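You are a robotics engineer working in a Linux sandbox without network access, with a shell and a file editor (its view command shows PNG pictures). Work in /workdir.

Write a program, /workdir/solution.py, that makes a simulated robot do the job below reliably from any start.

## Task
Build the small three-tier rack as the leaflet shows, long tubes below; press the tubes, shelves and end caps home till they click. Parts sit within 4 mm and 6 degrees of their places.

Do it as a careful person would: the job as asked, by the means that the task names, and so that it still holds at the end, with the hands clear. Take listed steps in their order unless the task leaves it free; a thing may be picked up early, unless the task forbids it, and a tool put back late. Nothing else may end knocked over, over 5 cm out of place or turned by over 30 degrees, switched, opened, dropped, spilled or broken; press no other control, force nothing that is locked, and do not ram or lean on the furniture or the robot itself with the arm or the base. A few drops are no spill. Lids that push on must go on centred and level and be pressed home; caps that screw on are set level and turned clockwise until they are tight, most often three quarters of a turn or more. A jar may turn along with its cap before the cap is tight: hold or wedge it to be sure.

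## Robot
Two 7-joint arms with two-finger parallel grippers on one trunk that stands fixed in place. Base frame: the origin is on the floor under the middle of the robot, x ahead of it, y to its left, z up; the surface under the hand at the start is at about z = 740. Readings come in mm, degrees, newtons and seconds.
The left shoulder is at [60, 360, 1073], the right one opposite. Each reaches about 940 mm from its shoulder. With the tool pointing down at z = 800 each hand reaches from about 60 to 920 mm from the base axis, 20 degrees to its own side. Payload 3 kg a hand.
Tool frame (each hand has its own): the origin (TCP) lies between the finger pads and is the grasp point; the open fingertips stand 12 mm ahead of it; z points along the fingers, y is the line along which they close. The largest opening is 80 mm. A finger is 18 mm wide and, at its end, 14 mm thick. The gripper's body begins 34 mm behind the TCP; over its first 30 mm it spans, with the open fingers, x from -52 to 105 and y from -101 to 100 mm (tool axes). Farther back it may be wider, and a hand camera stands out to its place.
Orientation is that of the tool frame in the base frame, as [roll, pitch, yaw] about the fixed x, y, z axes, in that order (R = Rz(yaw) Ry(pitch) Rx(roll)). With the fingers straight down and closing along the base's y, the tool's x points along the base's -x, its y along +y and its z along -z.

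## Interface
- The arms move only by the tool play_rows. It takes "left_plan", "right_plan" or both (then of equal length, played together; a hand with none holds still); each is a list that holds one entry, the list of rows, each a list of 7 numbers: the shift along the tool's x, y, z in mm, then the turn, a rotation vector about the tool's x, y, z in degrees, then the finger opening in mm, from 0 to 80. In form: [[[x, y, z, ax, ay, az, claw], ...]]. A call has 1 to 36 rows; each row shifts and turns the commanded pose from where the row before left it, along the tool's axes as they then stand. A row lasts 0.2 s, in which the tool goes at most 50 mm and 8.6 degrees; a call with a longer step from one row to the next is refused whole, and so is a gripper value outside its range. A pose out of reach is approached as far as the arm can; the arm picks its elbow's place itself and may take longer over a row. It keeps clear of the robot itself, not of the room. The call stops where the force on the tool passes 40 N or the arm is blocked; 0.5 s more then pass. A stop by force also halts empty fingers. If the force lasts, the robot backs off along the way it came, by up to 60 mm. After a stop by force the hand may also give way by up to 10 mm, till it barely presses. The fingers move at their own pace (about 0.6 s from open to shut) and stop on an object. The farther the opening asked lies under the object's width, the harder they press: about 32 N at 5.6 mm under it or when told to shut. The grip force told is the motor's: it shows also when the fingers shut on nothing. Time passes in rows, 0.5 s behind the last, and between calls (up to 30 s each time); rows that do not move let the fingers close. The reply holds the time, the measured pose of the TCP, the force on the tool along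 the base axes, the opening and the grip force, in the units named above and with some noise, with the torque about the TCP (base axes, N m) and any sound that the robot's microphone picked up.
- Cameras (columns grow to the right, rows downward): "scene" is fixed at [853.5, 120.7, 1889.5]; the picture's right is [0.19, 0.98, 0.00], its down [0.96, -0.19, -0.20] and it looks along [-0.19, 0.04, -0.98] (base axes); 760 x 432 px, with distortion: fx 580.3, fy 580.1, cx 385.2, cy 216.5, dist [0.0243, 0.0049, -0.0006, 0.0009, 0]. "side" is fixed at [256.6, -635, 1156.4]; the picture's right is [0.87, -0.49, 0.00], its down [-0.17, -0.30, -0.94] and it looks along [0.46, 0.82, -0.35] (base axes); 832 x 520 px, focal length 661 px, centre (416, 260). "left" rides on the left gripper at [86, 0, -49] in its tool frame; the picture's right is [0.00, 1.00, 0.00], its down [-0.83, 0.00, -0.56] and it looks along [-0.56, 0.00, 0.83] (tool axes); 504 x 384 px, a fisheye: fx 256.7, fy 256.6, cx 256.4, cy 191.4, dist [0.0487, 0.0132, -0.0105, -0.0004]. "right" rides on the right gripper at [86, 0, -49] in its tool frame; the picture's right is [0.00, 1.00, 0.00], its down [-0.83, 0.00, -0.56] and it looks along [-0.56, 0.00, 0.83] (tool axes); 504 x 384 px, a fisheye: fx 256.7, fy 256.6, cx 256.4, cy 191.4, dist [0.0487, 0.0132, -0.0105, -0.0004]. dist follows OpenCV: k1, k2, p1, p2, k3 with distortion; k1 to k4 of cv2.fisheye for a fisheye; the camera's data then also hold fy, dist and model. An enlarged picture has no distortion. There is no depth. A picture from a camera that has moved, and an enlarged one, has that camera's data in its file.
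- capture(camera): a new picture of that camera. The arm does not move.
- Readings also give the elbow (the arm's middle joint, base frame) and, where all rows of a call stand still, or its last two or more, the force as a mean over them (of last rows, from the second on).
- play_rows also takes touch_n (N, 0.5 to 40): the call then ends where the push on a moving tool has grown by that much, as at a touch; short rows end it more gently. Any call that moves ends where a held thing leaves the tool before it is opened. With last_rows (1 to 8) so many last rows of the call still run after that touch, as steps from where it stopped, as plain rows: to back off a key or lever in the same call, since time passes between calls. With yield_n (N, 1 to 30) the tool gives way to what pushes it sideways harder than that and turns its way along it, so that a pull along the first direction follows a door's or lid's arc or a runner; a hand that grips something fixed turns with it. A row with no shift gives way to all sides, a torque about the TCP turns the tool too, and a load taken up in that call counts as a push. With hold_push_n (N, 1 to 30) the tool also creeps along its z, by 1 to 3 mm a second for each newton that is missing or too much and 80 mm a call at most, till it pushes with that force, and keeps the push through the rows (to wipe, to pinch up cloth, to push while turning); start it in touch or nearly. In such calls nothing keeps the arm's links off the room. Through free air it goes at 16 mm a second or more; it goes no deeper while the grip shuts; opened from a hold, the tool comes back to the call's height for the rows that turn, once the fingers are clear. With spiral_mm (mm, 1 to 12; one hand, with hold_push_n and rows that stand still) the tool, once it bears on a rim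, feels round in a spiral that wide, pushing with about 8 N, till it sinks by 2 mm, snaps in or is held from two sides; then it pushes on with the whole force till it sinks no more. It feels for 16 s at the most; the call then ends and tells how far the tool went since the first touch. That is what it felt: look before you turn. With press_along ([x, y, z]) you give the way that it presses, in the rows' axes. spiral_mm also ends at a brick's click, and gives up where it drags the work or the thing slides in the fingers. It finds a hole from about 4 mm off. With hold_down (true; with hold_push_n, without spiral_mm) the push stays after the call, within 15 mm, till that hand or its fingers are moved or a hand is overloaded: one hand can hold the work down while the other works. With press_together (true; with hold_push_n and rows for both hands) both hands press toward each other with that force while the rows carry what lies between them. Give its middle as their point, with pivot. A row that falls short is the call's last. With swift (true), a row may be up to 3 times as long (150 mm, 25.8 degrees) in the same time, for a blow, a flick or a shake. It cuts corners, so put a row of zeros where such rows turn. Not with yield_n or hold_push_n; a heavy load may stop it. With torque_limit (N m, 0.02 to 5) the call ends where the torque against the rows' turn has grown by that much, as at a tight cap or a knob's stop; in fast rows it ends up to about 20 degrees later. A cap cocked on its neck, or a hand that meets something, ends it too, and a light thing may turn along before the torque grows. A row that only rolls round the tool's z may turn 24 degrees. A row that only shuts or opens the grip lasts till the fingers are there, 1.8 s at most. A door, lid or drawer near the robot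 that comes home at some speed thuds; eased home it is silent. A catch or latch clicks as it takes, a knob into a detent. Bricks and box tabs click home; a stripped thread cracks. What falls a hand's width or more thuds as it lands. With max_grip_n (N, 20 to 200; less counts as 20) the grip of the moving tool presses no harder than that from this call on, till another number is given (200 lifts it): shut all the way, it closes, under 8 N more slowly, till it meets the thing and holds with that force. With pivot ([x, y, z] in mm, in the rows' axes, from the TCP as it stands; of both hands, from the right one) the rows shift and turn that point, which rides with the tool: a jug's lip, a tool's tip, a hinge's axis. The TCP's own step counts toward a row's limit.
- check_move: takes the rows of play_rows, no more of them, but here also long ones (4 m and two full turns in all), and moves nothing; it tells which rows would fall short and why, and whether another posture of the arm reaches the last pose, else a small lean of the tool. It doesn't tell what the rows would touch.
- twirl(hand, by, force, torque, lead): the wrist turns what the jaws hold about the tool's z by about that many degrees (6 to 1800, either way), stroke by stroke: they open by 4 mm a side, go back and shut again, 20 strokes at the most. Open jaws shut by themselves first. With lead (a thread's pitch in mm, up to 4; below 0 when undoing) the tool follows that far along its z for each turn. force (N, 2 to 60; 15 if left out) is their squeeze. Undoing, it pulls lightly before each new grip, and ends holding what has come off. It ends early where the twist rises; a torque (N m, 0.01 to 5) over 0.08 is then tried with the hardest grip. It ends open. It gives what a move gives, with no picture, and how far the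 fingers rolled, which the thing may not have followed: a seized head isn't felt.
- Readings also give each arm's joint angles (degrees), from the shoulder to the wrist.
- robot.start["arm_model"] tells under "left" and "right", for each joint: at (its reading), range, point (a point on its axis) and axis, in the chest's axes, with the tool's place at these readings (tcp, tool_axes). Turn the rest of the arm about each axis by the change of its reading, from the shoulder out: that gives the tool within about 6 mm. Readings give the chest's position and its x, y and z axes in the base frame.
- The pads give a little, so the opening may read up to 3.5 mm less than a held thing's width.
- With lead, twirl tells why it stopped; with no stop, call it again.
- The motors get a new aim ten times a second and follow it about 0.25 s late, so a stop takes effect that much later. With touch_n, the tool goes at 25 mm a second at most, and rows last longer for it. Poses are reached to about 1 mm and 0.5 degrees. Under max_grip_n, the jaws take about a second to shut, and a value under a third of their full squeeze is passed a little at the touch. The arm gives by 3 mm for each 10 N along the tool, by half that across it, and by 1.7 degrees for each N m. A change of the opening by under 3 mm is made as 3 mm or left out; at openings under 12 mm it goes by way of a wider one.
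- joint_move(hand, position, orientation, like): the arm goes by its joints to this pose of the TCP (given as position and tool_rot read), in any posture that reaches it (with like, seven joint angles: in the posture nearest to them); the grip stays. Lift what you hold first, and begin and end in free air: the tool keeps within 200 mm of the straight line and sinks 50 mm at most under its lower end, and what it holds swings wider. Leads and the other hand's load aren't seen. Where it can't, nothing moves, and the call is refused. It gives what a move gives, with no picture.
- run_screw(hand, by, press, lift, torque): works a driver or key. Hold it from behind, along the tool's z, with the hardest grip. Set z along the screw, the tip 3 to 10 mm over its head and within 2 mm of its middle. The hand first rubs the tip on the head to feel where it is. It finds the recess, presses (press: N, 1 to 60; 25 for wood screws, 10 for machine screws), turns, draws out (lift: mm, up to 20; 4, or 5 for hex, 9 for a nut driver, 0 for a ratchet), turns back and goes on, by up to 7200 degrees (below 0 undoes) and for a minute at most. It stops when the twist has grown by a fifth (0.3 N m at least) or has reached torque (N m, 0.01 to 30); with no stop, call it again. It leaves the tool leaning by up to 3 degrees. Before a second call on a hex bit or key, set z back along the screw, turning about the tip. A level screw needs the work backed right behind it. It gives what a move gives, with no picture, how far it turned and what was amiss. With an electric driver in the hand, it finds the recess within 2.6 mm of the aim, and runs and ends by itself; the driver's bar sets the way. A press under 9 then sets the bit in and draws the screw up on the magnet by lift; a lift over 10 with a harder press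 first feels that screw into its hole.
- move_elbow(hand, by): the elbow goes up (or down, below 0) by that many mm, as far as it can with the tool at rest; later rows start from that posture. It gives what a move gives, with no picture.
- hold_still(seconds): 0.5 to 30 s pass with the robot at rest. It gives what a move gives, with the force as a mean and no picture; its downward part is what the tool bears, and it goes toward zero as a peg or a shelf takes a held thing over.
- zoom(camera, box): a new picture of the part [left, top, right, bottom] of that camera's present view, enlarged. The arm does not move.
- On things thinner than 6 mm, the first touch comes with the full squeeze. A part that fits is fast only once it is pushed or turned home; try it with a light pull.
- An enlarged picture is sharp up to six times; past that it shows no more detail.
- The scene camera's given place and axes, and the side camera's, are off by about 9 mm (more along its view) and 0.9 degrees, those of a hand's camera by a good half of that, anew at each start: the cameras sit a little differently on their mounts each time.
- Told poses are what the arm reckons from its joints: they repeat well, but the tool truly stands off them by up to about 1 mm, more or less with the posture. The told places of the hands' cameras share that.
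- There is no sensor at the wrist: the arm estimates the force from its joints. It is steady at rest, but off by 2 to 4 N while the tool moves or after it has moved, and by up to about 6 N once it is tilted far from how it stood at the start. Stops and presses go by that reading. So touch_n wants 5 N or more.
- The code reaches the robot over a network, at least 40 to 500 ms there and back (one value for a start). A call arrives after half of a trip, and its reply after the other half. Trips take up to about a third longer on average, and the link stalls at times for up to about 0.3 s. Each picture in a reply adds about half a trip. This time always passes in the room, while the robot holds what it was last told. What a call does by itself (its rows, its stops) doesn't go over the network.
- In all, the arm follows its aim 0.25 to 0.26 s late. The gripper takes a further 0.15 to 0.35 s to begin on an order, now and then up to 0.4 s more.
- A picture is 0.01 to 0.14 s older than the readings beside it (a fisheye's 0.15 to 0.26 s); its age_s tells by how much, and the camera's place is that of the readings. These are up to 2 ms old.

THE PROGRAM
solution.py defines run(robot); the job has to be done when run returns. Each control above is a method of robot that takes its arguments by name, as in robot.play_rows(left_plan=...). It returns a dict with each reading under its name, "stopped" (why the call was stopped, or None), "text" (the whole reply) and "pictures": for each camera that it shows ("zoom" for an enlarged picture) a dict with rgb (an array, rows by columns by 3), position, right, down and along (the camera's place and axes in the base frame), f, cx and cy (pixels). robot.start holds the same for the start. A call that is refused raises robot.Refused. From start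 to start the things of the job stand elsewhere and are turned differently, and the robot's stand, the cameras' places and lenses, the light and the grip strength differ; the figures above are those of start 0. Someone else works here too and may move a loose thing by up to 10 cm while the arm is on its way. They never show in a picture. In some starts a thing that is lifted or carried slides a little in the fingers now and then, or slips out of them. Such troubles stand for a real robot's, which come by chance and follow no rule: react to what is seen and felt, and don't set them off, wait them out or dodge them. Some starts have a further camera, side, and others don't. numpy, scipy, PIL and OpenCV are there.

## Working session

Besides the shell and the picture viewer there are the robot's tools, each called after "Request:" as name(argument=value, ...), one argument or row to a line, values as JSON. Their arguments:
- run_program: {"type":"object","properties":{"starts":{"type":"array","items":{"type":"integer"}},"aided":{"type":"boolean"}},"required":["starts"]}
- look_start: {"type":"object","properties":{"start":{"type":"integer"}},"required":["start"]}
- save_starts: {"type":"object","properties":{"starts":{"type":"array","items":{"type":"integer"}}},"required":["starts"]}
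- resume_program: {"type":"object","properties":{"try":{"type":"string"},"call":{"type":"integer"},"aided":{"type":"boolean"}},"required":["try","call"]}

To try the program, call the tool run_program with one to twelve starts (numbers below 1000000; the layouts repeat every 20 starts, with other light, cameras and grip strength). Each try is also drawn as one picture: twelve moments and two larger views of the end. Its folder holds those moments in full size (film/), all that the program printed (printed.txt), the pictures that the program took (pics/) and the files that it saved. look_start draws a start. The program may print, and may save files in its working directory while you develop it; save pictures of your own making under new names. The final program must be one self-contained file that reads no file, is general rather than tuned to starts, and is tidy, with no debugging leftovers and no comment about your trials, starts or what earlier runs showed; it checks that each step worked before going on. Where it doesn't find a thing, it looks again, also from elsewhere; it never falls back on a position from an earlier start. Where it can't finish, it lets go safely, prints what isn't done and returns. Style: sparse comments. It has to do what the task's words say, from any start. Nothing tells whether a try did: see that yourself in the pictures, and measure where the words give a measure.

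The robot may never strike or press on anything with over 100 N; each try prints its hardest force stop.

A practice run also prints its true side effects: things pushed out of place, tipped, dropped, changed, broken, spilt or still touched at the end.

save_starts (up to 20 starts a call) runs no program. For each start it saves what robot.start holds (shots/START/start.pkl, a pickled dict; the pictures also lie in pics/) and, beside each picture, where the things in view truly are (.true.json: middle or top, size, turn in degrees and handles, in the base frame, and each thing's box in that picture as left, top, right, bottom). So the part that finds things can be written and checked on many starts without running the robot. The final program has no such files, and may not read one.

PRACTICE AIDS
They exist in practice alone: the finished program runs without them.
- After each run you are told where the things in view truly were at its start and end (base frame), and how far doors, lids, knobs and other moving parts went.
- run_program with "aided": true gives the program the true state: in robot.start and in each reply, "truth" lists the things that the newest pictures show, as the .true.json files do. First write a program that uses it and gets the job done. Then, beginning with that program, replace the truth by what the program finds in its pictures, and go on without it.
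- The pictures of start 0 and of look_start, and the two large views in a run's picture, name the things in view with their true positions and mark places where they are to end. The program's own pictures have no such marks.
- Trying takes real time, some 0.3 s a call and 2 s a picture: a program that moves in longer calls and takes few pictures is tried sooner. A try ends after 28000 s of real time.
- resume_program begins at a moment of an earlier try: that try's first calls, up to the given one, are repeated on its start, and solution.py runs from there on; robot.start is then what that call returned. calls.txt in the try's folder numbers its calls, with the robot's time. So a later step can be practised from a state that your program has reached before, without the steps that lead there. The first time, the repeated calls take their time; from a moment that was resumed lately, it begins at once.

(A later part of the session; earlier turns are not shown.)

```bash
cd /workdir && ls . src dev runs | head -100 && wc -l src/*.py && cat src/a_geom.py
```

```text
.:
data
dev
pics
runs
shots
solution.py
src
start0
v

dev:
base.py
build.py
c1.py
c2.py
c3.py
c4.py
c5.py
chk.py
e1.py
e10.py
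e11.py
e12.py
e2.py
e3.py
e4.py
e5.py
e6.py
e7.py
e8.py
e9.py
g1.py
g2.py
g3.py
lay.py
lib.py
mock.py
mont.py
off.py
ortho.py
st15.py
tile.py
vis.py
x1.py

runs:
002_start1
003_start0
004_start0
005_start0
006_start0
007_start7
008_start15
009_start15
010_start15
011_start15
012_start15
013_start15
014_start15
015_start15
016_start15
017_start25
018_start20
018_start21
018_start22
018_start23
018_start24
018_start26
018_start27
018_start28
018_start29
018_start30
019_start31
019_start32
019_start33
019_start34
019_start35
019_start36
019_start37
019_start38
019_start39
020_start15
021_start40
021_start41
022_start40
022_start41
022_start43
022_start49
023_start41
024_start41
025_start40
025_start41
025_start42
025_start43
025_start44
025_start45
025_start46
025_start47
025_start48
  231 src/a_geom.py
  199 src/b_view.py
  202 src/c_map.py
  153 src/d_arm.py
  397 src/e_plan.py
  455 src/f_job.py
   51 src/z_dev.py
 1688 total
"""Builds the three-tier rack with both arms, guided by the hand cameras.

Lengths are in mm, angles in degrees. Poses are 4x4 matrices; a part's origin is the middle of its foot.
"""
from dataclasses import dataclass, replace
from itertools import product

import cv2
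import numpy as np
from numpy.linalg import inv, norm
from scipy.optimize import least_squares, linear_sum_assignment
from scipy.spatial import KDTree
from scipy.spatial.transform import Rotation


class Trouble(Exception):
    """A step went wrong; it may work after a fresh look."""


# ---------------------------------------------------------------- geometry

def rot(vector):
    return Rotation.from_rotvec(vector, degrees=True).as_matrix()


def rotvec(R):
    return Rotation.from_matrix(R).as_rotvec(degrees=True)


def frame(position=(0, 0, 0), R=np.eye(3)):
    T = np.eye(4)
    T[:3, :3], T[:3, 3] = R, position
    return T


def flat(x, y, z, yaw=0.0):
    c, s = np.cos(np.radians(yaw)), np.sin(np.radians(yaw))
    return np.array([[c, -s, 0, x], [s, c, 0, y], [0, 0, 1, z], [0, 0, 0, 1]])


def raised(T, dz):
    return flat(0, 0, dz) @ T


def twist(six):
    return frame(six[:3], rot(six[3:]))


def untwist(T):
    return np.r_[T[:3, 3], rotvec(T[:3, :3])]


def apply(T, points):
    return np.asarray(points, float) @ T[:3, :3].T + T[:3, 3]


def apply_each(poses, points):
    return np.asarray(points, float) @ poses[:, :3, :3].transpose(0, 2, 1) + poses[:, None, :3, 3]


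def unit(v):
    return v / np.maximum(norm(v, axis=-1, keepdims=True), 1e-9)


def wrap(angle, period=360):
    return (angle + period / 2) % period - period / 2


def yaw_of(T):
    return np.degrees(np.arctan2(-T[..., 0, 1], T[..., 1, 1]))


def lean_of(T):
    return np.degrees(np.arccos(np.clip(T[2, 2], -1, 1)))


def down(position, yaw=0.0, tilt=0.0):
    """Tool pose with the fingers down. At yaw 0 the camera is on the robot's side; tilt lowers the camera."""
    c, s = np.cos(np.radians(tilt)), np.sin(np.radians(tilt))
    return flat(*position, yaw) @ frame(R=[[-c, 0, s], [0, 1, 0], [-s, 0, -c]])


class Round:
    """A cylinder or cone along z. Rims 0 and 1 are its foot and its top."""

    def __init__(self, height, radius, top_radius=None, rims=(0, 1), bore=None):
        self.height, self.r0, self.r1 = height, radius, top_radius or radius
        self.rings = [((0, self.r0), (height, self.r1))[k] for k in rims] + ([(height, bore)] if bore else [])

    def edges(self, eye, step):
        points, tangents = [np.zeros((0, 3))], [np.zeros((0, 3))]
        for z, r in self.rings:
            a = np.linspace(0, 2 * np.pi, int(3 * np.pi * r / step) + 6, endpoint=False)
            points.append(np.c_[r * np.cos(a), r * np.sin(a), a * 0 + z])
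            tangents.append(np.c_[-np.sin(a), np.cos(a), a * 0])
        grazing = (self.r0 + (self.r1 - self.r0) * eye[2] / self.height) / max(norm(eye[:2]), 1e-6)
        if abs(grazing) < 1:
            n = int(self.height / step) + 1
            for a in np.arctan2(eye[1], eye[0]) + np.arccos(grazing) * np.array([-1, 1]):
                out = np.array([np.cos(a), np.sin(a), 0])
                side = (self.r1 - self.r0) * out + [0, 0, self.height]
                points.append(self.r0 * out + (np.arange(n)[:, None] + 0.5) / n * side)
                tangents.append(np.tile(unit(side), (n, 1)))
        return np.vstack(points), np.vstack(tangents)

    def hides(self, points, eye, grow):
        ray = eye - points
        dz = np.where(abs(ray[:, 2]) < 1e-9, 1e-9, ray[:, 2])
        a, b = (-grow - points[:, 2]) / dz, (self.height + grow - points[:, 2]) / dz
        lo, hi = np.maximum(np.minimum(a, b), 0), np.minimum(np.maximum(a, b), 1)
        nearest = -(points[:, :2] * ray[:, :2]).sum(1) / np.maximum((ray[:, :2] ** 2).sum(1), 1e-9)
        hit = np.zeros(len(points), bool)
        for t in (lo, hi, np.clip(nearest, lo, hi)):
            q = points + t[:, None] * ray
            hit |= np.hypot(q[:, 0], q[:, 1]) < self.r0 + (self.r1 - self.r0) * q[:, 2] / self.height + grow
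        return hit & (lo < hi)


class Box:
    """A box; only its edges along the given axes are looked for in pictures."""

    def __init__(self, lo, hi, axes=(0, 1, 2)):
        self.lo, self.hi, self.axes = np.minimum(lo, hi) * 1.0, np.maximum(lo, hi) * 1.0, axes

    def corners(self):
        return np.array(list(product(*zip(self.lo, self.hi))))

    def edges(self, eye, step):
        points, tangents = [np.zeros((0, 3))], [np.zeros((0, 3))]
        for k, a, b in product(self.axes, (self.lo, self.hi), (self.lo, self.hi)):
            n = int((self.hi[k] - self.lo[k]) / step / 2) + 1
            line = np.zeros((n, 3))
            line[:, k] = self.lo[k] + (np.arange(n) + 0.5) / n * (self.hi[k] - self.lo[k])
            line[:, k - 1], line[:, k - 2] = a[k - 1], b[k - 2]
            points.append(line)
            tangents.append(np.tile(np.eye(3)[k], (n, 1)))
        return np.vstack(points), np.vstack(tangents)

    def hides(self, points, eye, grow):
        ray = np.where(abs(eye - points) < 1e-9, 1e-9, eye - points)
        a, b = (self.lo - grow - points) / ray, (self.hi + grow - points) / ray
        return np.maximum(np.minimum(a, b).max(1), 0) < np.minimum(np.maximum(a, b).min(1), 1)

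    def distance(self, points):
        beyond = np.maximum(self.lo - points, points - self.hi)
        return norm(np.maximum(beyond, 0), axis=-1) + np.minimum(beyond.max(-1), 0)

    def surface(self, step=14):
        axes = [np.linspace(a, b, int(np.ceil((b - a) / step)) + 1) for a, b in zip(self.lo, self.hi)]
        points = np.stack(np.meshgrid(*axes), -1).reshape(-1, 3)
        return points[self.distance(points) > -1e-6]


def placed(model, T):
    """A model is a list of (solid, pose)."""
    return [(solid, T @ pose) for solid, pose in model]


def hidden(model, points, eye, grow):
    hit = np.zeros(len(points), bool)
    for solid, pose in model:
        back = inv(pose)
        hit |= solid.hides(apply(back, points), apply(back, eye), grow)
    return hit


# ---------------------------------------------------------------- the parts

HERE = np.eye(4)
TABLE = 740.0
SOCKETS = [(105 * i, 52 * j) for i in (-1, 1) for j in (-1, 1)]
SOCKET_HEIGHT, SOCKET_DEPTH, CLOTH_HEIGHT, CAP_DEPTH = 38, 14, 24, 5
HOLES = [(48 * i - 72, 24 * j) for j in (-1, 1) for i in range(4)]
HOLE_FLOOR = 5


@dataclass(eq=False)
class Kind:
    name: str
    model: list
    size: tuple
    dark: bool = False

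    def __post_init__(self):
        x, y, self.height = self.size
        self.box = Box((-x / 2, -y / 2, 0), (x / 2, y / 2, self.height))
        self.surface = self.box.surface()


def shelf_kind(name):
    along_x = rot([0, 90, 0])
    model = [(Round(SOCKET_HEIGHT, 9, bore=6.5), flat(x, y, 0)) for x, y in SOCKETS]
    model += [(Box((-82.8, -52, CLOTH_HEIGHT - 1), (82.8, 52, CLOTH_HEIGHT), axes=(1,)), HERE)]
    for s in (-1, 1):
        model += [(Box((-4, -52, 7), (4, 52, 31.5), axes=()), flat(105 * s, 0, 0)),
                  (Round(210, 4, rims=()), frame((-105, 52 * s, 19), along_x)),
                  (Round(165.6, 4.8, rims=()), frame((-82.8, 52 * s, 19), along_x))]
    return Kind(name, model, (228, 122, SOCKET_HEIGHT))


def tube_kind(name, length):
    model = [(Round(length - 2, 5, rims=(0,)), flat(0, 0, 1)), (Round(1, 5, 4, rims=(1,)), flat(0, 0, length - 1))]
    return Kind(name, model, (10, 10, length))


BLACK, BLUE, RED = (shelf_kind(colour + " shelf") for colour in ("black", "blue", "red"))
LONG, SHORT = tube_kind("long tube", 125), tube_kind("short tube", 90)
PANEL = Kind("side panel", [(Round(52, 9, bore=7), flat(0, 52 * s, 0)) for s in (-1, 1)]
             + [(Box((-1.5, -44, 0), (1.5, 44, 52), axes=(1,)), HERE)], (18, 122, 52), dark=True)
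CAP = Kind("end cap", [(Round(14, 12), HERE), (Round(6, 12, 6.5, rims=(1,)), flat(0, 0, 14))], (24, 24, 20), dark=True)
BLOCK = Kind("tube block", [(Box((-100, -46, 0), (100, 46, 26)), HERE)], (200, 92, 26))
SHELVES, TUBES, ROUND = (BLACK, BLUE, RED), (LONG, SHORT), (LONG, SHORT, CAP)


@dataclass(eq=False)
class Part:
    kind: Kind
    T: np.ndarray

    @property
    def xy(self):
        return self.T[:2, 3]

    @property
    def model(self):
        return placed(self.kind.model, self.T)

    @property
    def surface(self):
        return apply(self.T, self.kind.surface)
```

```bash
cd /workdir && cat src/b_view.py src/c_map.py
```

```text
# ---------------------------------------------------------------- fitting models to pictures

def gripper_boxes(opening):
    half = opening / 2
    boxes = [Box((-36, -102, -125), (36, 102, -34))]
    for s in (-1, 1):
        boxes += [Box((-10, s * half, -12), (10, s * (half + 15), 12)),
                  Box((-12, s * (half + 2), -36), (12, s * (half + 28), -10))]
    return boxes


def camera_pose(picture):
    axes = np.c_[picture["right"], picture["down"], picture["along"]]
    return frame(picture["position"], Rotation.from_matrix(axes).as_matrix())


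def project(picture, camera, points):
    p = (np.asarray(points, float) - camera[:3, 3]) @ camera[:3, :3]
    if picture.get("model") == "fisheye":
        r = np.maximum(np.hypot(p[..., 0], p[..., 1]), 1e-9)
        angle = np.arctan2(r, p[..., 2])
        gain = angle * np.polyval([*picture["dist"][::-1], 1], np.minimum(angle, 1.35) ** 2) / r
    else:
        gain = 1 / np.maximum(p[..., 2], 1e-6)
    return np.stack([picture["cx"] + picture["f"] * p[..., 0] * gain,
                     picture["cy"] + picture.get("fy", picture["f"]) * p[..., 1] * gain], -1)


def remounted(camera, tool, error):
    """The camera pose with its mounting error (shift and turn in the tool's axes) taken in."""
    axes = tool[:3, :3]
    return frame(camera[:3, 3] + axes @ error[:3], rot(axes @ error[3:]) @ camera[:3, :3])


def sample(image, uv):
    uv = uv.astype(np.float32)
    return cv2.remap(image, uv[..., 0], uv[..., 1], cv2.INTER_LINEAR, borderMode=cv2.BORDER_REPLICATE)


class View:
    """A picture from a hand camera. `error` is that hand's own array, so later calibration reaches old views."""

    def __init__(self, picture, tool, opening, error):
        self.picture, self.tool, self.error = picture, tool, error
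        self.told = camera_pose(picture)
        self.image = cv2.GaussianBlur(picture["rgb"].astype(np.float32), (0, 0), 0.9)
        self.gripper = [(box, tool) for box in gripper_boxes(opening)]

    @property
    def camera(self):
        return remounted(self.told, self.tool, self.error)

    @property
    def eye(self):
        return self.camera[:3, 3]

    def project(self, points):
        return project(self.picture, self.camera, points)

    def scale(self, points):
        """Pixels per mm."""
        return self.picture["f"] / norm(points - self.eye, axis=-1)

    def inside(self, uv):
        return ((uv > 3) & (uv < np.array(self.image.shape[1::-1]) - 4)).all(-1)

    def sees(self, points):
        """Whether the points lie in the picture, away from the gripper."""
        ray = (points - self.eye) @ self.tool[:3, :3]
        return self.inside(self.project(points)) & (-ray[..., 0] < 1.19 * ray[..., 2])

    def outline(self, model, T, blockers=(), silhouette=False):
        """Visible edge points and their tangents, in the model's frame."""
        back, eye = inv(T), self.eye
        points, tangents = [], []
        for solid, pose in model:
            p, t = solid.edges(apply(inv(pose) @ back, eye), 2.0)
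            points.append(apply(pose, p))
            tangents.append(t @ pose[:3, :3].T)
        points, tangents = np.vstack(points), np.vstack(tangents)
        keep = self.inside(self.project(apply(T, points)))
        points, tangents, own_eye = points[keep], tangents[keep], apply(back, eye)
        keep = ~hidden(model, points, own_eye, -0.12)
        keep &= ~hidden([*self.gripper, *blockers], apply(T, points), eye, 1.5)
        if silhouette:
            aside = unit(np.cross(points - own_eye, tangents))
            covered = [hidden(model, own_eye + 3 * (points + s * aside - own_eye), own_eye, 0) for s in (-1, 1)]
            keep &= ~(covered[0] & covered[1])
        return points[keep], tangents[keep]

    def normals(self, points, tangents):
        uv = self.project(points)
        return uv, unit(self.project(points + 0.2 * tangents) - uv)[:, ::-1] * [1, -1]

    def edges_near(self, T, points, tangents, reach):
        """For each model point the likeliest picture edge within `reach` pixels: place, normal and weight."""
        uv, normal = self.normals(apply(T, points), tangents @ T[:3, :3].T)
        offsets = np.arange(-reach - 1, reach + 1.01, 0.5)
        across = uv[:, None] + offsets[:, None] * normal[:, None]
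        along = (normal[:, ::-1] * [1, -1])[:, None]
        profile = sum(sample(self.image, across + k * along) for k in (-1.2, 0, 1.2)) / 3
        slope = norm(profile[:, 2:] - profile[:, :-2], axis=2)
        a, b, c, offsets = slope[:, :-2], slope[:, 1:-1], slope[:, 2:], offsets[2:-2]
        merit = np.where((b >= a) & (b > c), b / (b + 8) * np.exp(-0.5 * (offsets / reach) ** 2), 0)
        best = np.arange(len(uv)), merit.argmax(1)
        a, b, c, found = a[best], b[best], c[best], merit[best] > 0
        offset = found * (offsets[best[1]] + 0.25 * (a - c) / np.minimum(a - 2 * b + c, -1e-6))
        return uv + offset[:, None] * normal, normal, found * b ** 2 / (b ** 2 + 16)


def lattice(span, step):
    """Shifts in the plane z = 0."""
    steps = np.arange(-span, span + 0.01, step)
    return np.array(list(product(steps, steps, [0])))


def search(view, model, poses, shifts, step, **outline):
    """Among the shifted poses the one whose outline lies best on the picture's edges, blurred to suit the step."""
    T = poses[len(poses) // 2]
    points, tangents = view.outline(model, T, **outline)
    if len(points) < 8:
        return T
    some = slice(None, None, len(points) // 200 + 1)
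    points, tangents = points[some], tangents[some]
    image = cv2.GaussianBlur(view.image, (0, 0), max(0.4 * step * view.scale(apply(T, points)).mean(), 0.3))
    slopes = np.dstack([cv2.Sobel(image, -1, 1, 0), cv2.Sobel(image, -1, 0, 1)]) / 8
    best_score, best = -1, T
    for pose in poses:
        world = apply(pose, points)
        normal = view.normals(world, tangents @ pose[:3, :3].T)[1].astype(np.float32)
        uv = view.project(world + shifts[:, None])
        both = sample(slopes, uv)
        slope = norm(both[..., :3] * normal[:, :1] + both[..., 3:] * normal[:, 1:], axis=2) * view.inside(uv)
        score = (slope / (slope + 5)).mean(1)
        if score.max() > best_score:
            best_score, best = score.max(), frame(shifts[score.argmax()]) @ pose
    return best


def slide(view, model, T, span, step, turns=(0,), **outline):
    return search(view, model, [T @ flat(0, 0, 0, turn) for turn in turns], lattice(span, step), step, **outline)


def fit(views, model, prior, sigma, reaches=(6, 4, 3, 2, 2), start=None, **outline):
    """Refines a pose against picture edges. Returns it with the share of the outline that was matched."""
    x = np.zeros(6) if start is None else untwist(inv(prior) @ start)
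    stiffness = np.array(sigma, float) ** -2
    for reach in reaches:
        T, matches, scales = prior @ twist(x), [], []
        for view in views:
            points, tangents = view.outline(model, T, **outline)
            if len(points) >= 8:
                matches.append((view.picture, view.camera, points, *view.edges_near(T, points, tangents, reach)))
                scales.append(view.scale(apply(T, points)))
        if not matches:
            return T, 0.0
        weights = np.concatenate([match[-1] for match in matches])

        def misses(x):
            T = prior @ twist(x)
            return np.concatenate([((project(picture, camera, apply(T, points)) - uv) * normal).sum(1)
                                   for picture, camera, points, uv, normal, _ in matches])

        miss = misses(x)
        J = np.array([(misses(x + 1e-3 * e) - miss) / 1e-3 for e in np.eye(6)]).T
        for _ in range(3):
            w = weights / (1 + (miss / max(reach / 4, 0.4)) ** 2) / 4
            x = x - np.linalg.solve(J.T @ (J * w[:, None]) + np.diag(stiffness), J.T @ (w * miss) + stiffness * x)
            miss = misses(x)
    return prior @ twist(x), float((weights * (abs(miss) < np.maximum(0.8, 0.3 * np.concatenate(scales)))).mean())


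def level(T):
    return flat(*T[:3, 3], yaw_of(T))


def locate(views, model, T, span, turn=0.0, **outline):
    """Finds an upright thing near T."""
    step = max(span / 6, 1.0)
    turns = np.arange(-turn, turn + 0.01, step) if turn else (0,)
    T = slide(views[0], model, T, span, step, turns, **outline)
    T, quality = fit(views, model, T, (3, 3, 0.3, 0.02, 0.02, 2 if turn else 0.01), **outline)
    return level(T), quality


def solve_mounting(sightings, model, T, error):
    """Fits a camera's mounting error and the pose of the thing that it saw from several sides."""
    spread = np.array([5, 5, 5, 0.5, 0.5, 0.5, 12, 12, 1.5, 0.05, 0.05, 3])

    def misses(x):
        pose = T @ twist(x[6:])
        return np.concatenate(
            [((project(view.picture, remounted(view.told, view.tool, x[:6]), apply(pose, points)) - uv) * normal).sum(1)
             * np.sqrt(weight) for view, points, uv, normal, weight in sightings] + [3 * x / spread])

    x = least_squares(misses, np.r_[error, np.zeros(6)], loss="soft_l1").x
    return x[:6], level(T @ twist(x[6:]))


# ---------------------------------------------------------------- finding things on the table

CELL = 3.0
ORIGIN = np.array([220.0, -520.0])
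GRID = ORIGIN + CELL * np.stack(np.mgrid[:290, :460], -1)


def cells(xy):
    index = np.round((np.asarray(xy)[..., :2] - ORIGIN) / CELL).astype(int)
    return np.clip(index[..., 0], 0, GRID.shape[0] - 1), np.clip(index[..., 1], 0, GRID.shape[1] - 1)


def grid_at(z):
    return np.dstack([GRID, np.full(GRID.shape[:2], z)])


def footprint(parts, margin):
    mask = np.zeros(GRID.shape[:2], np.uint8)
    for part in parts:
        corners = (apply(part.T, part.kind.box.corners())[:, :2] - ORIGIN) / CELL
        cv2.fillConvexPoly(mask, cv2.convexHull(np.int32(corners[:, ::-1].round())), 1)
    return cv2.dilate(mask, disc(margin)) > 0


def ramp(x, lo, hi):
    return np.clip((x - lo) / (hi - lo), 0, 1)


def disc(radius):
    return cv2.getStructuringElement(cv2.MORPH_ELLIPSE, (2 * int(radius / CELL) + 1,) * 2)


def stencil(shape, yaw):
    """The mean over the cells where shape(x, y) holds, as a filter kernel."""
    x, y = CELL * np.mgrid[-48:49, -48:49]
    c, s = np.cos(np.radians(yaw)), np.sin(np.radians(yaw))
    mask = shape(abs(c * x + s * y), abs(c * y - s * x))
    return (mask / mask.sum()).astype(np.float32)


def match(terms, yaws):
    """Best score and yaw in each cell; a term is (map, shape, weight)."""
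    scores = np.array([sum(weight * cv2.filter2D(image, -1, stencil(shape, yaw)) for image, shape, weight in terms)
                       for yaw in yaws])
    return scores.max(0), np.asarray(yaws)[scores.argmax(0)]


def peaks(score, yaw, floor, apart, most):
    score = score.copy()
    for _ in range(most):
        best = np.unravel_index(score.argmax(), score.shape)
        if score[best] < floor:
            return
        yield flat(*GRID[best], TABLE, yaw[best])
        score[norm(GRID - GRID[best], axis=2) < apart] = -np.inf


class Survey:
    """Colour maps of the table, merged from wide pictures."""

    def __init__(self, views, blockers=()):
        self.views, self.blockers = views, list(blockers)
        self.colours = [None] * len(views)
        for error in {id(view.error) for view in views}:
            own = [i for i, view in enumerate(views) if id(view.error) == error]
            tint = self.table_tint([views[i] for i in own])
            for i in own:
                self.colours[i] = self.classify(views[i], tint)
        self.layers = {}

    @staticmethod
    def tint(image):
        log = np.log(image + 10)
        return log[..., [0, 2]] - log[..., 1:2]

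    def table_tint(self, views):
        ground = grid_at(TABLE)[::3, ::3]
        tints = np.vstack([self.tint(sample(view.image, view.project(ground)))[
            view.sees(ground) & (norm(ground - view.eye, axis=2) < 480)] for view in views])
        greenness = -tints.sum(1)
        centre = np.median(tints[greenness > np.percentile(greenness, 50)], axis=0)
        for _ in range(5):
            centre = np.median(tints[norm(tints - centre, axis=1) < 0.08], axis=0)
        return centre

    def classify(self, view, table_tint):
        tint = self.tint(view.image) - table_tint
        red, blue = tint[..., 0], tint[..., 1]
        light = view.image.mean(2)
        alike = ramp(norm(tint, axis=2), 0.125, 0.08)
        bare = (alike * (light > 0.5 * np.median(light[alike > 0.5]))).astype(np.float32)
        spread = [cv2.GaussianBlur(cv2.resize(image, None, fx=0.25, fy=0.25, interpolation=cv2.INTER_AREA), (0, 0), 7)
                  for image in (bare * light, bare)]
        around = cv2.resize((spread[0] + 1e-3 * np.median(light)) / (spread[1] + 1e-3), light.shape[::-1])
        dark = ramp(light / around, 0.65, 0.45) * ramp(norm(tint, axis=2), 0.5, 0.35)
        table = alike * (1 - dark)
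        layers = dict(table=table, other=1 - table, dark=dark, green=-(red + blue) / 2, red=ramp(red, 0.5, 0.65),
                      blue=ramp(blue, 0.3, 0.42), wood=ramp(red, 0.12, 0.2) * ramp(blue, -0.06, -0.13))
        return {name: layer.astype(np.float32) for name, layer in layers.items()}

    def layer(self, colour, height):
        """How much of that colour the pictures show at that height over the table; near pictures count more."""
        if height not in self.layers:
            points = grid_at(TABLE + height)
            self.layers[height] = []
            for view in self.views:
                seen = view.sees(points)
                seen[seen] = ~hidden(self.blockers, points[seen], view.eye, 6)
                self.layers[height].append((view.project(points), seen * (400 / norm(points - view.eye, axis=2)) ** 6))
        total = sum(sample(colours[colour], uv) * weight for colours, (uv, weight) in zip(self.colours, self.layers[height]))
        weight = sum(weight for _, weight in self.layers[height])
        return np.where(weight > 1e-4, total / (weight + 1e-9), -1 if colour == "green" else 0).astype(np.float32)

    def nearest(self, T, count):
        def rank(view):
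            points = T[:3, 3] + [[50, 0, 10], [0, 0, 10], [-50, 0, 10]]
            seen = view.sees(points) & ~hidden(self.blockers, points, view.eye, 6)
            return norm(view.eye - T[:3, 3]) + 300 * (~seen).sum()
        return sorted(self.views, key=rank)[:count]

    def find_large(self, kind, taken):
        """Pose of a shelf or the block, or None."""
        other = self.layer("other", CLOTH_HEIGHT)
        if kind is BLACK:
            colour = other - sum(self.layer(name, CLOTH_HEIGHT) for name in ("red", "blue", "wood"))
        else:
            colour = self.layer({RED: "red", BLUE: "blue", BLOCK: "wood"}[kind], CLOTH_HEIGHT)
        a, b = (98, 44) if kind is BLOCK else (81, 54)
        long, wide = kind.size[0] / 2, kind.size[1] / 2
        terms = [(colour, lambda x, y: (x < a) & (y < b), 1.0),
                 (other, lambda x, y: (x < long + 22) & (y < wide + 22) & ((x > long + 4) | (y > wide + 4)), -0.7)]
        if kind is BLACK:
            terms += [(other, lambda x, y: (abs(x - 100) < 9) & (y < 58), 0.3)]
        else:
            terms += [(colour, lambda x, y: (x < a + 16) & (y < b + 16) & ((x > a + 4) | (y > b + 4)), -0.5)]
        score, yaw = match(terms, np.arange(0, 180, 5))
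        score[taken] = -1
        found = [locate(self.nearest(T, 1), kind.model, T, 15, 7.5, blockers=self.blockers)
                 for T in peaks(score, yaw, 0.3, 60, 3)]
        T, quality = max(found, key=lambda f: f[1], default=(None, 0))
        log('large', kind.name, score.max(), [f[1] for f in found])
        return T if quality > 0.3 else None

    def find_tubes(self, block):
        """The tubes that stand in the block; each row holds one length."""
        views, rows = self.nearest(block.T, 3), []
        blockers = block.model + self.blockers
        for kind, holes in product(TUBES, (HOLES[:4], HOLES[4:])):
            tubes = [Part(kind, block.T @ flat(x, y, HOLE_FLOOR)) for x, y in holes]
            rows.append([(fit(views, kind.model, tube.T, [1, 1] + [0.01] * 4, (3, 2), blockers=blockers)[1], tube)
                         for tube in tubes])
        log('tubes', np.array([[q for q, _ in row] for row in rows]).ravel())
        return max(rows[0] + rows[3], rows[1] + rows[2], key=lambda found: sum(quality for quality, _ in found))

    def table_top(self, parts):
        """The cells that are bare table or lie under or between the parts."""
        top = self.layer("table", 0) > 0.5
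        rows = top.mean(1) > 0.3 * top.mean(1).max()
        green = cv2.GaussianBlur(self.layer("green", 0), (0, 0), 1)
        top &= np.percentile(green[rows], 80, axis=0) > -0.045
        top |= footprint(parts, 6)
        top = cv2.morphologyEx(top.astype(np.uint8), cv2.MORPH_OPEN, disc(7))
        _, labels, stats, _ = cv2.connectedComponentsWithStats(top)
        top = (labels == 1 + stats[1:, cv2.CC_STAT_AREA].argmax()).astype(np.uint8)
        top = cv2.morphologyEx(np.pad(top, 40), cv2.MORPH_CLOSE, disc(75))[40:-40, 40:-40]
        return top > 0

    def find_small(self, allowed, blockers, panels, caps):
        """The upright panels and caps in the allowed cells."""
        blockers = blockers + self.blockers
        low, middle, high = (self.layer("dark", height) for height in (9, 26, 44))
        upright = np.minimum(np.minimum(low, middle), high)
        score, yaw = match([(upright, lambda x, y: np.hypot(x, y - 52) < 7, 0.6),
                            (upright, lambda x, y: (x < 2.5) & (y < 42), 0.4),
                            (upright, lambda x, y: (abs(x - 15) < 4) & (y < 40), -0.3)], np.arange(0, 180, 4))
        found = []
        for T in peaks(np.where(allowed, score, 0), yaw, 0.4, 18, 3 * panels):
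            T, quality = locate(self.nearest(T, 2), PANEL.model, T, 4, 3, blockers=blockers, silhouette=True)
            log('panel', T[:2, 3], yaw_of(T), score[cells(T[:3, 3])], quality)
            found.append((quality + score[cells(T[:3, 3])], quality, Part(PANEL, T)))
        parts = self.best_apart(found, panels, 0.3)
        allowed = allowed & ~footprint(parts, 9)
        blockers = blockers + [solid for part in parts for solid in part.model]
        score, yaw = match([(low, lambda x, y: np.hypot(x, y) < 10, 1.0),
                            (low, lambda x, y: abs(np.hypot(x, y) - 23) < 3, -1.0)], [0])
        found = []
        for T in peaks(np.where(allowed, score, 0), yaw, 0.3, 20, 3 * caps):
            T, quality = locate(self.nearest(T, 2), CAP.model, T, 4, blockers=blockers, silhouette=True)
            log('cap', T[:2, 3], score[cells(T[:3, 3])], quality)
            found.append((quality + score[cells(T[:3, 3])], quality, Part(CAP, T)))
        return parts + self.best_apart(found, caps, 0.3)

    @staticmethod
    def best_apart(found, count, floor):
        parts = []
        for _, quality, part in sorted(found, key=lambda f: -f[0]):
            clash = any(other.kind.box.distance(apply(inv(other.T), part.surface)).min() < -2 for other in parts)
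            if quality > floor and not clash and len(parts) < count:
                parts.append(part)
        return parts
```

```bash
cd /workdir && cat src/d_arm.py
```

```text
# ---------------------------------------------------------------- the arms

UPPER_ARM, FOREARM, HAND_LENGTH, WRIST_OFFSET = 326.6, 392.8, 207.0, 88.0
UP = np.array([0.0, 0.0, 1.0])
HAND_EXTRAS = [Box((-54, -35, -125), (-30, 35, -42)), Box((30, -9, -115), (80, 9, -55)),
               Box((66, -16, -76), (107, 16, -34)), Box((-62, -62, -300), (62, 62, -115))]


def pitch(vector, outward):
    return np.degrees(np.arctan2((vector * outward).sum(-1), -vector[..., 2]))


class Arm:
    def __init__(self, robot, side):
        self.robot, self.side, self.sign = robot, side, 1 if side == "left" else -1
        self.reading = robot.start
        self.shoulder = np.add(robot.start["chest position"], robot.start["arm_model"][side]["point"][1])
        self.lens = robot.start["pictures"][side]
        self.mount = inv(self.pose) @ camera_pose(self.lens)
        self.error = np.zeros(6)
        self.opening = min(self.read("grip_width"), 80)
        self.home = down((390, 390 * self.sign, 1130))
        self.load = self.grip = None
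        self.parked = False

    def read(self, name):
        return self.reading[f"{self.side}_{name}"]

    @property
    def pose(self):
        return frame(self.read("position"), Rotation.from_euler("xyz", self.read("tool_rot"), degrees=True).as_matrix())

    def heading(self, position):
        offset = position[..., :2] - self.shoulder[:2]
        return np.degrees(np.arctan2(offset[..., 1], offset[..., 0]))

    def roll(self, poses):
        """About the angle of the last joint."""
        return wrap(self.sign * (yaw_of(poses) - self.heading(poses[..., :3, 3])) + 45) - 45

    def posture(self, poses):
        """Wrist, elbow and a measure of awkwardness (infinite out of reach) for tool poses, with the elbow up."""
        axis = poses[:, :3, 2]
        flange = poses[:, :3, 3] - HAND_LENGTH * axis
        outward = unit((flange - self.shoulder) * [1, 1, 0])
        wrist = flange - WRIST_OFFSET * unit(outward - (outward * axis).sum(1)[:, None] * axis)
        span = norm(wrist - self.shoulder, axis=1)
        along = (wrist - self.shoulder) / span[:, None]
        foot = (UPPER_ARM ** 2 - FOREARM ** 2 + span ** 2) / (2 * span)
        rise = np.sqrt(np.maximum(UPPER_ARM ** 2 - foot ** 2, 0))
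        elbow = self.shoulder + foot[:, None] * along + rise[:, None] * unit(UP - along[:, 2:] * along)
        bend = pitch(wrist - elbow, outward) - 12 - pitch(axis, outward)
        sideways = np.degrees(np.arcsin(abs((axis * np.cross(UP, outward)).sum(1))))
        skew = sideways / np.maximum(abs(bend), 8)
        roll = self.roll(poses)
        cost = 4 * ramp(span, 660, 705) ** 2 + 2 * ramp(span, 300, 250) + 3 * skew + (roll / 110) ** 2 + sideways / 20
        reached = (span < 705) & (span > 250) & (bend > -25) & (skew < 0.9) & (roll > -185) & (roll < 98)
        return wrist, elbow, np.where(reached, cost, np.inf)

    def balls(self, poses):
        """Centres of balls that cover the wrist and the forearm."""
        wrist, elbow, _ = self.posture(poses)
        return np.stack([wrist + t * (elbow - wrist) for t in np.linspace(0, 1, 6)], 1)

    def line(self, start, goal, step=40.0):
        turn = (self.sign * (self.roll(goal) - self.roll(start))
                + self.heading(goal[:3, 3]) - self.heading(start[:3, 3]))
        rest = rotvec(start[:3, :3].T @ rot([0, 0, -turn]) @ goal[:3, :3])
        shift = goal[:3, 3] - start[:3, 3]
        count = int(max(1, np.ceil(norm(shift) / step), np.ceil((abs(turn) + norm(rest)) / 8.2)))
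        return [frame(start[:3, 3] + t * shift, rot([0, 0, t * turn]) @ start[:3, :3] @ rot(t * rest))
                for t in np.arange(1, count + 1) / count]

    def play(self, poses, **options):
        """Plays the poses. Returns whether a touch ended the move; any other stop is trouble."""
        self.parked = False
        for first in range(0, len(poses), 36):
            batch = poses[first:first + 36]
            rows = [[*map(float, untwist(inv(a) @ b)), float(self.opening)]
                    for a, b in zip([poses[first - 1] if first else self.pose] + batch, batch)]
            self.reading = self.robot.play_rows(**{self.side + "_plan": [rows]}, **options)
            trace(self, batch[-1], options)  # dev
            self.check_load()
            if self.reading["stopped"]:
                if "touch_n" in options:
                    return True
                raise Trouble(f"the {self.side} arm was stopped: {self.reading['stopped']}")
        if norm(self.pose[:3, 3] - poses[-1][:3, 3]) > 12 and "touch_n" not in options:
            raise Trouble(f"the {self.side} arm fell short")
        return False

    def check_load(self):
        if self.load and not self.holds():
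            name, self.load = self.load.kind.name, None
            raise Trouble(f"the {name} left the fingers")

    def straighten(self):
        """Straight moves let the elbow wander sideways; this brings it back with the tool at rest."""
        joints, pose = self.read("joint angles"), self.pose
        if abs(joints[2]) > 16:
            like = [-self.sign * self.heading(pose[:3, 3]), joints[1], 0, joints[3], 0, joints[5], self.roll(pose)]
            try:
                self.reading = self.robot.joint_move(hand=self.side, position=self.read("position"),
                                                     orientation=self.read("tool_rot"), like=[*map(float, like)])
            except self.robot.Refused:
                log('refused joint move')
                return
            log('   straight', self.side, joints, self.read("joint angles")[2], untwist(inv(pose) @ self.pose))
            self.check_load()

    def follow(self, waypoints, step=40.0, rest=0, **options):
        poses = [self.pose]
        for goal in waypoints:
            poses += self.line(poses[-1], goal, step)
        return self.play(poses[1:] + poses[-1:] * rest, **options)

    def lift(self, height, step=30.0):
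        self.follow([raised(self.pose, height)], step)

    def lower(self, start, goal, step=4.0, touch=7.0):
        """Feels its way from start down to goal. Returns by how much it stays above the goal."""
        self.follow([start, goal], step, touch_n=touch)
        return self.pose[2, 3] - goal[2, 3]

    def set_opening(self, opening):
        self.opening = opening
        self.play([self.pose])

    def release(self):
        self.load = None
        self.set_opening(self.grip.opening)

    def holds(self):
        low, high = self.grip.widths
        return low < self.read("grip_width") < high

    def heard_snap(self):
        return "snap" in str(self.reading.get("heard", ""))

    def look(self, points=None):
        """A wide picture, or an enlarged one that takes in the points."""
        if points is None:
            picture = self.robot.capture(camera=self.side)["pictures"][self.side]
        else:
            uv = project(self.lens, self.pose @ self.mount, points)
            size = np.array(self.lens["rgb"].shape[1::-1])
            half = np.clip(np.ptp(uv, axis=0) / 2 + 10, 75, size / 2)
            middle = np.clip((uv.min(0) + uv.max(0)) / 2, half, size - half)
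            low, high = np.clip([middle - half, middle + half], 0, size)
            picture = self.robot.zoom(camera=self.side, box=[float(v) for v in (*low, *high)])["pictures"]["zoom"]
        return View(picture, self.pose, self.read("grip_width"), self.error)
```

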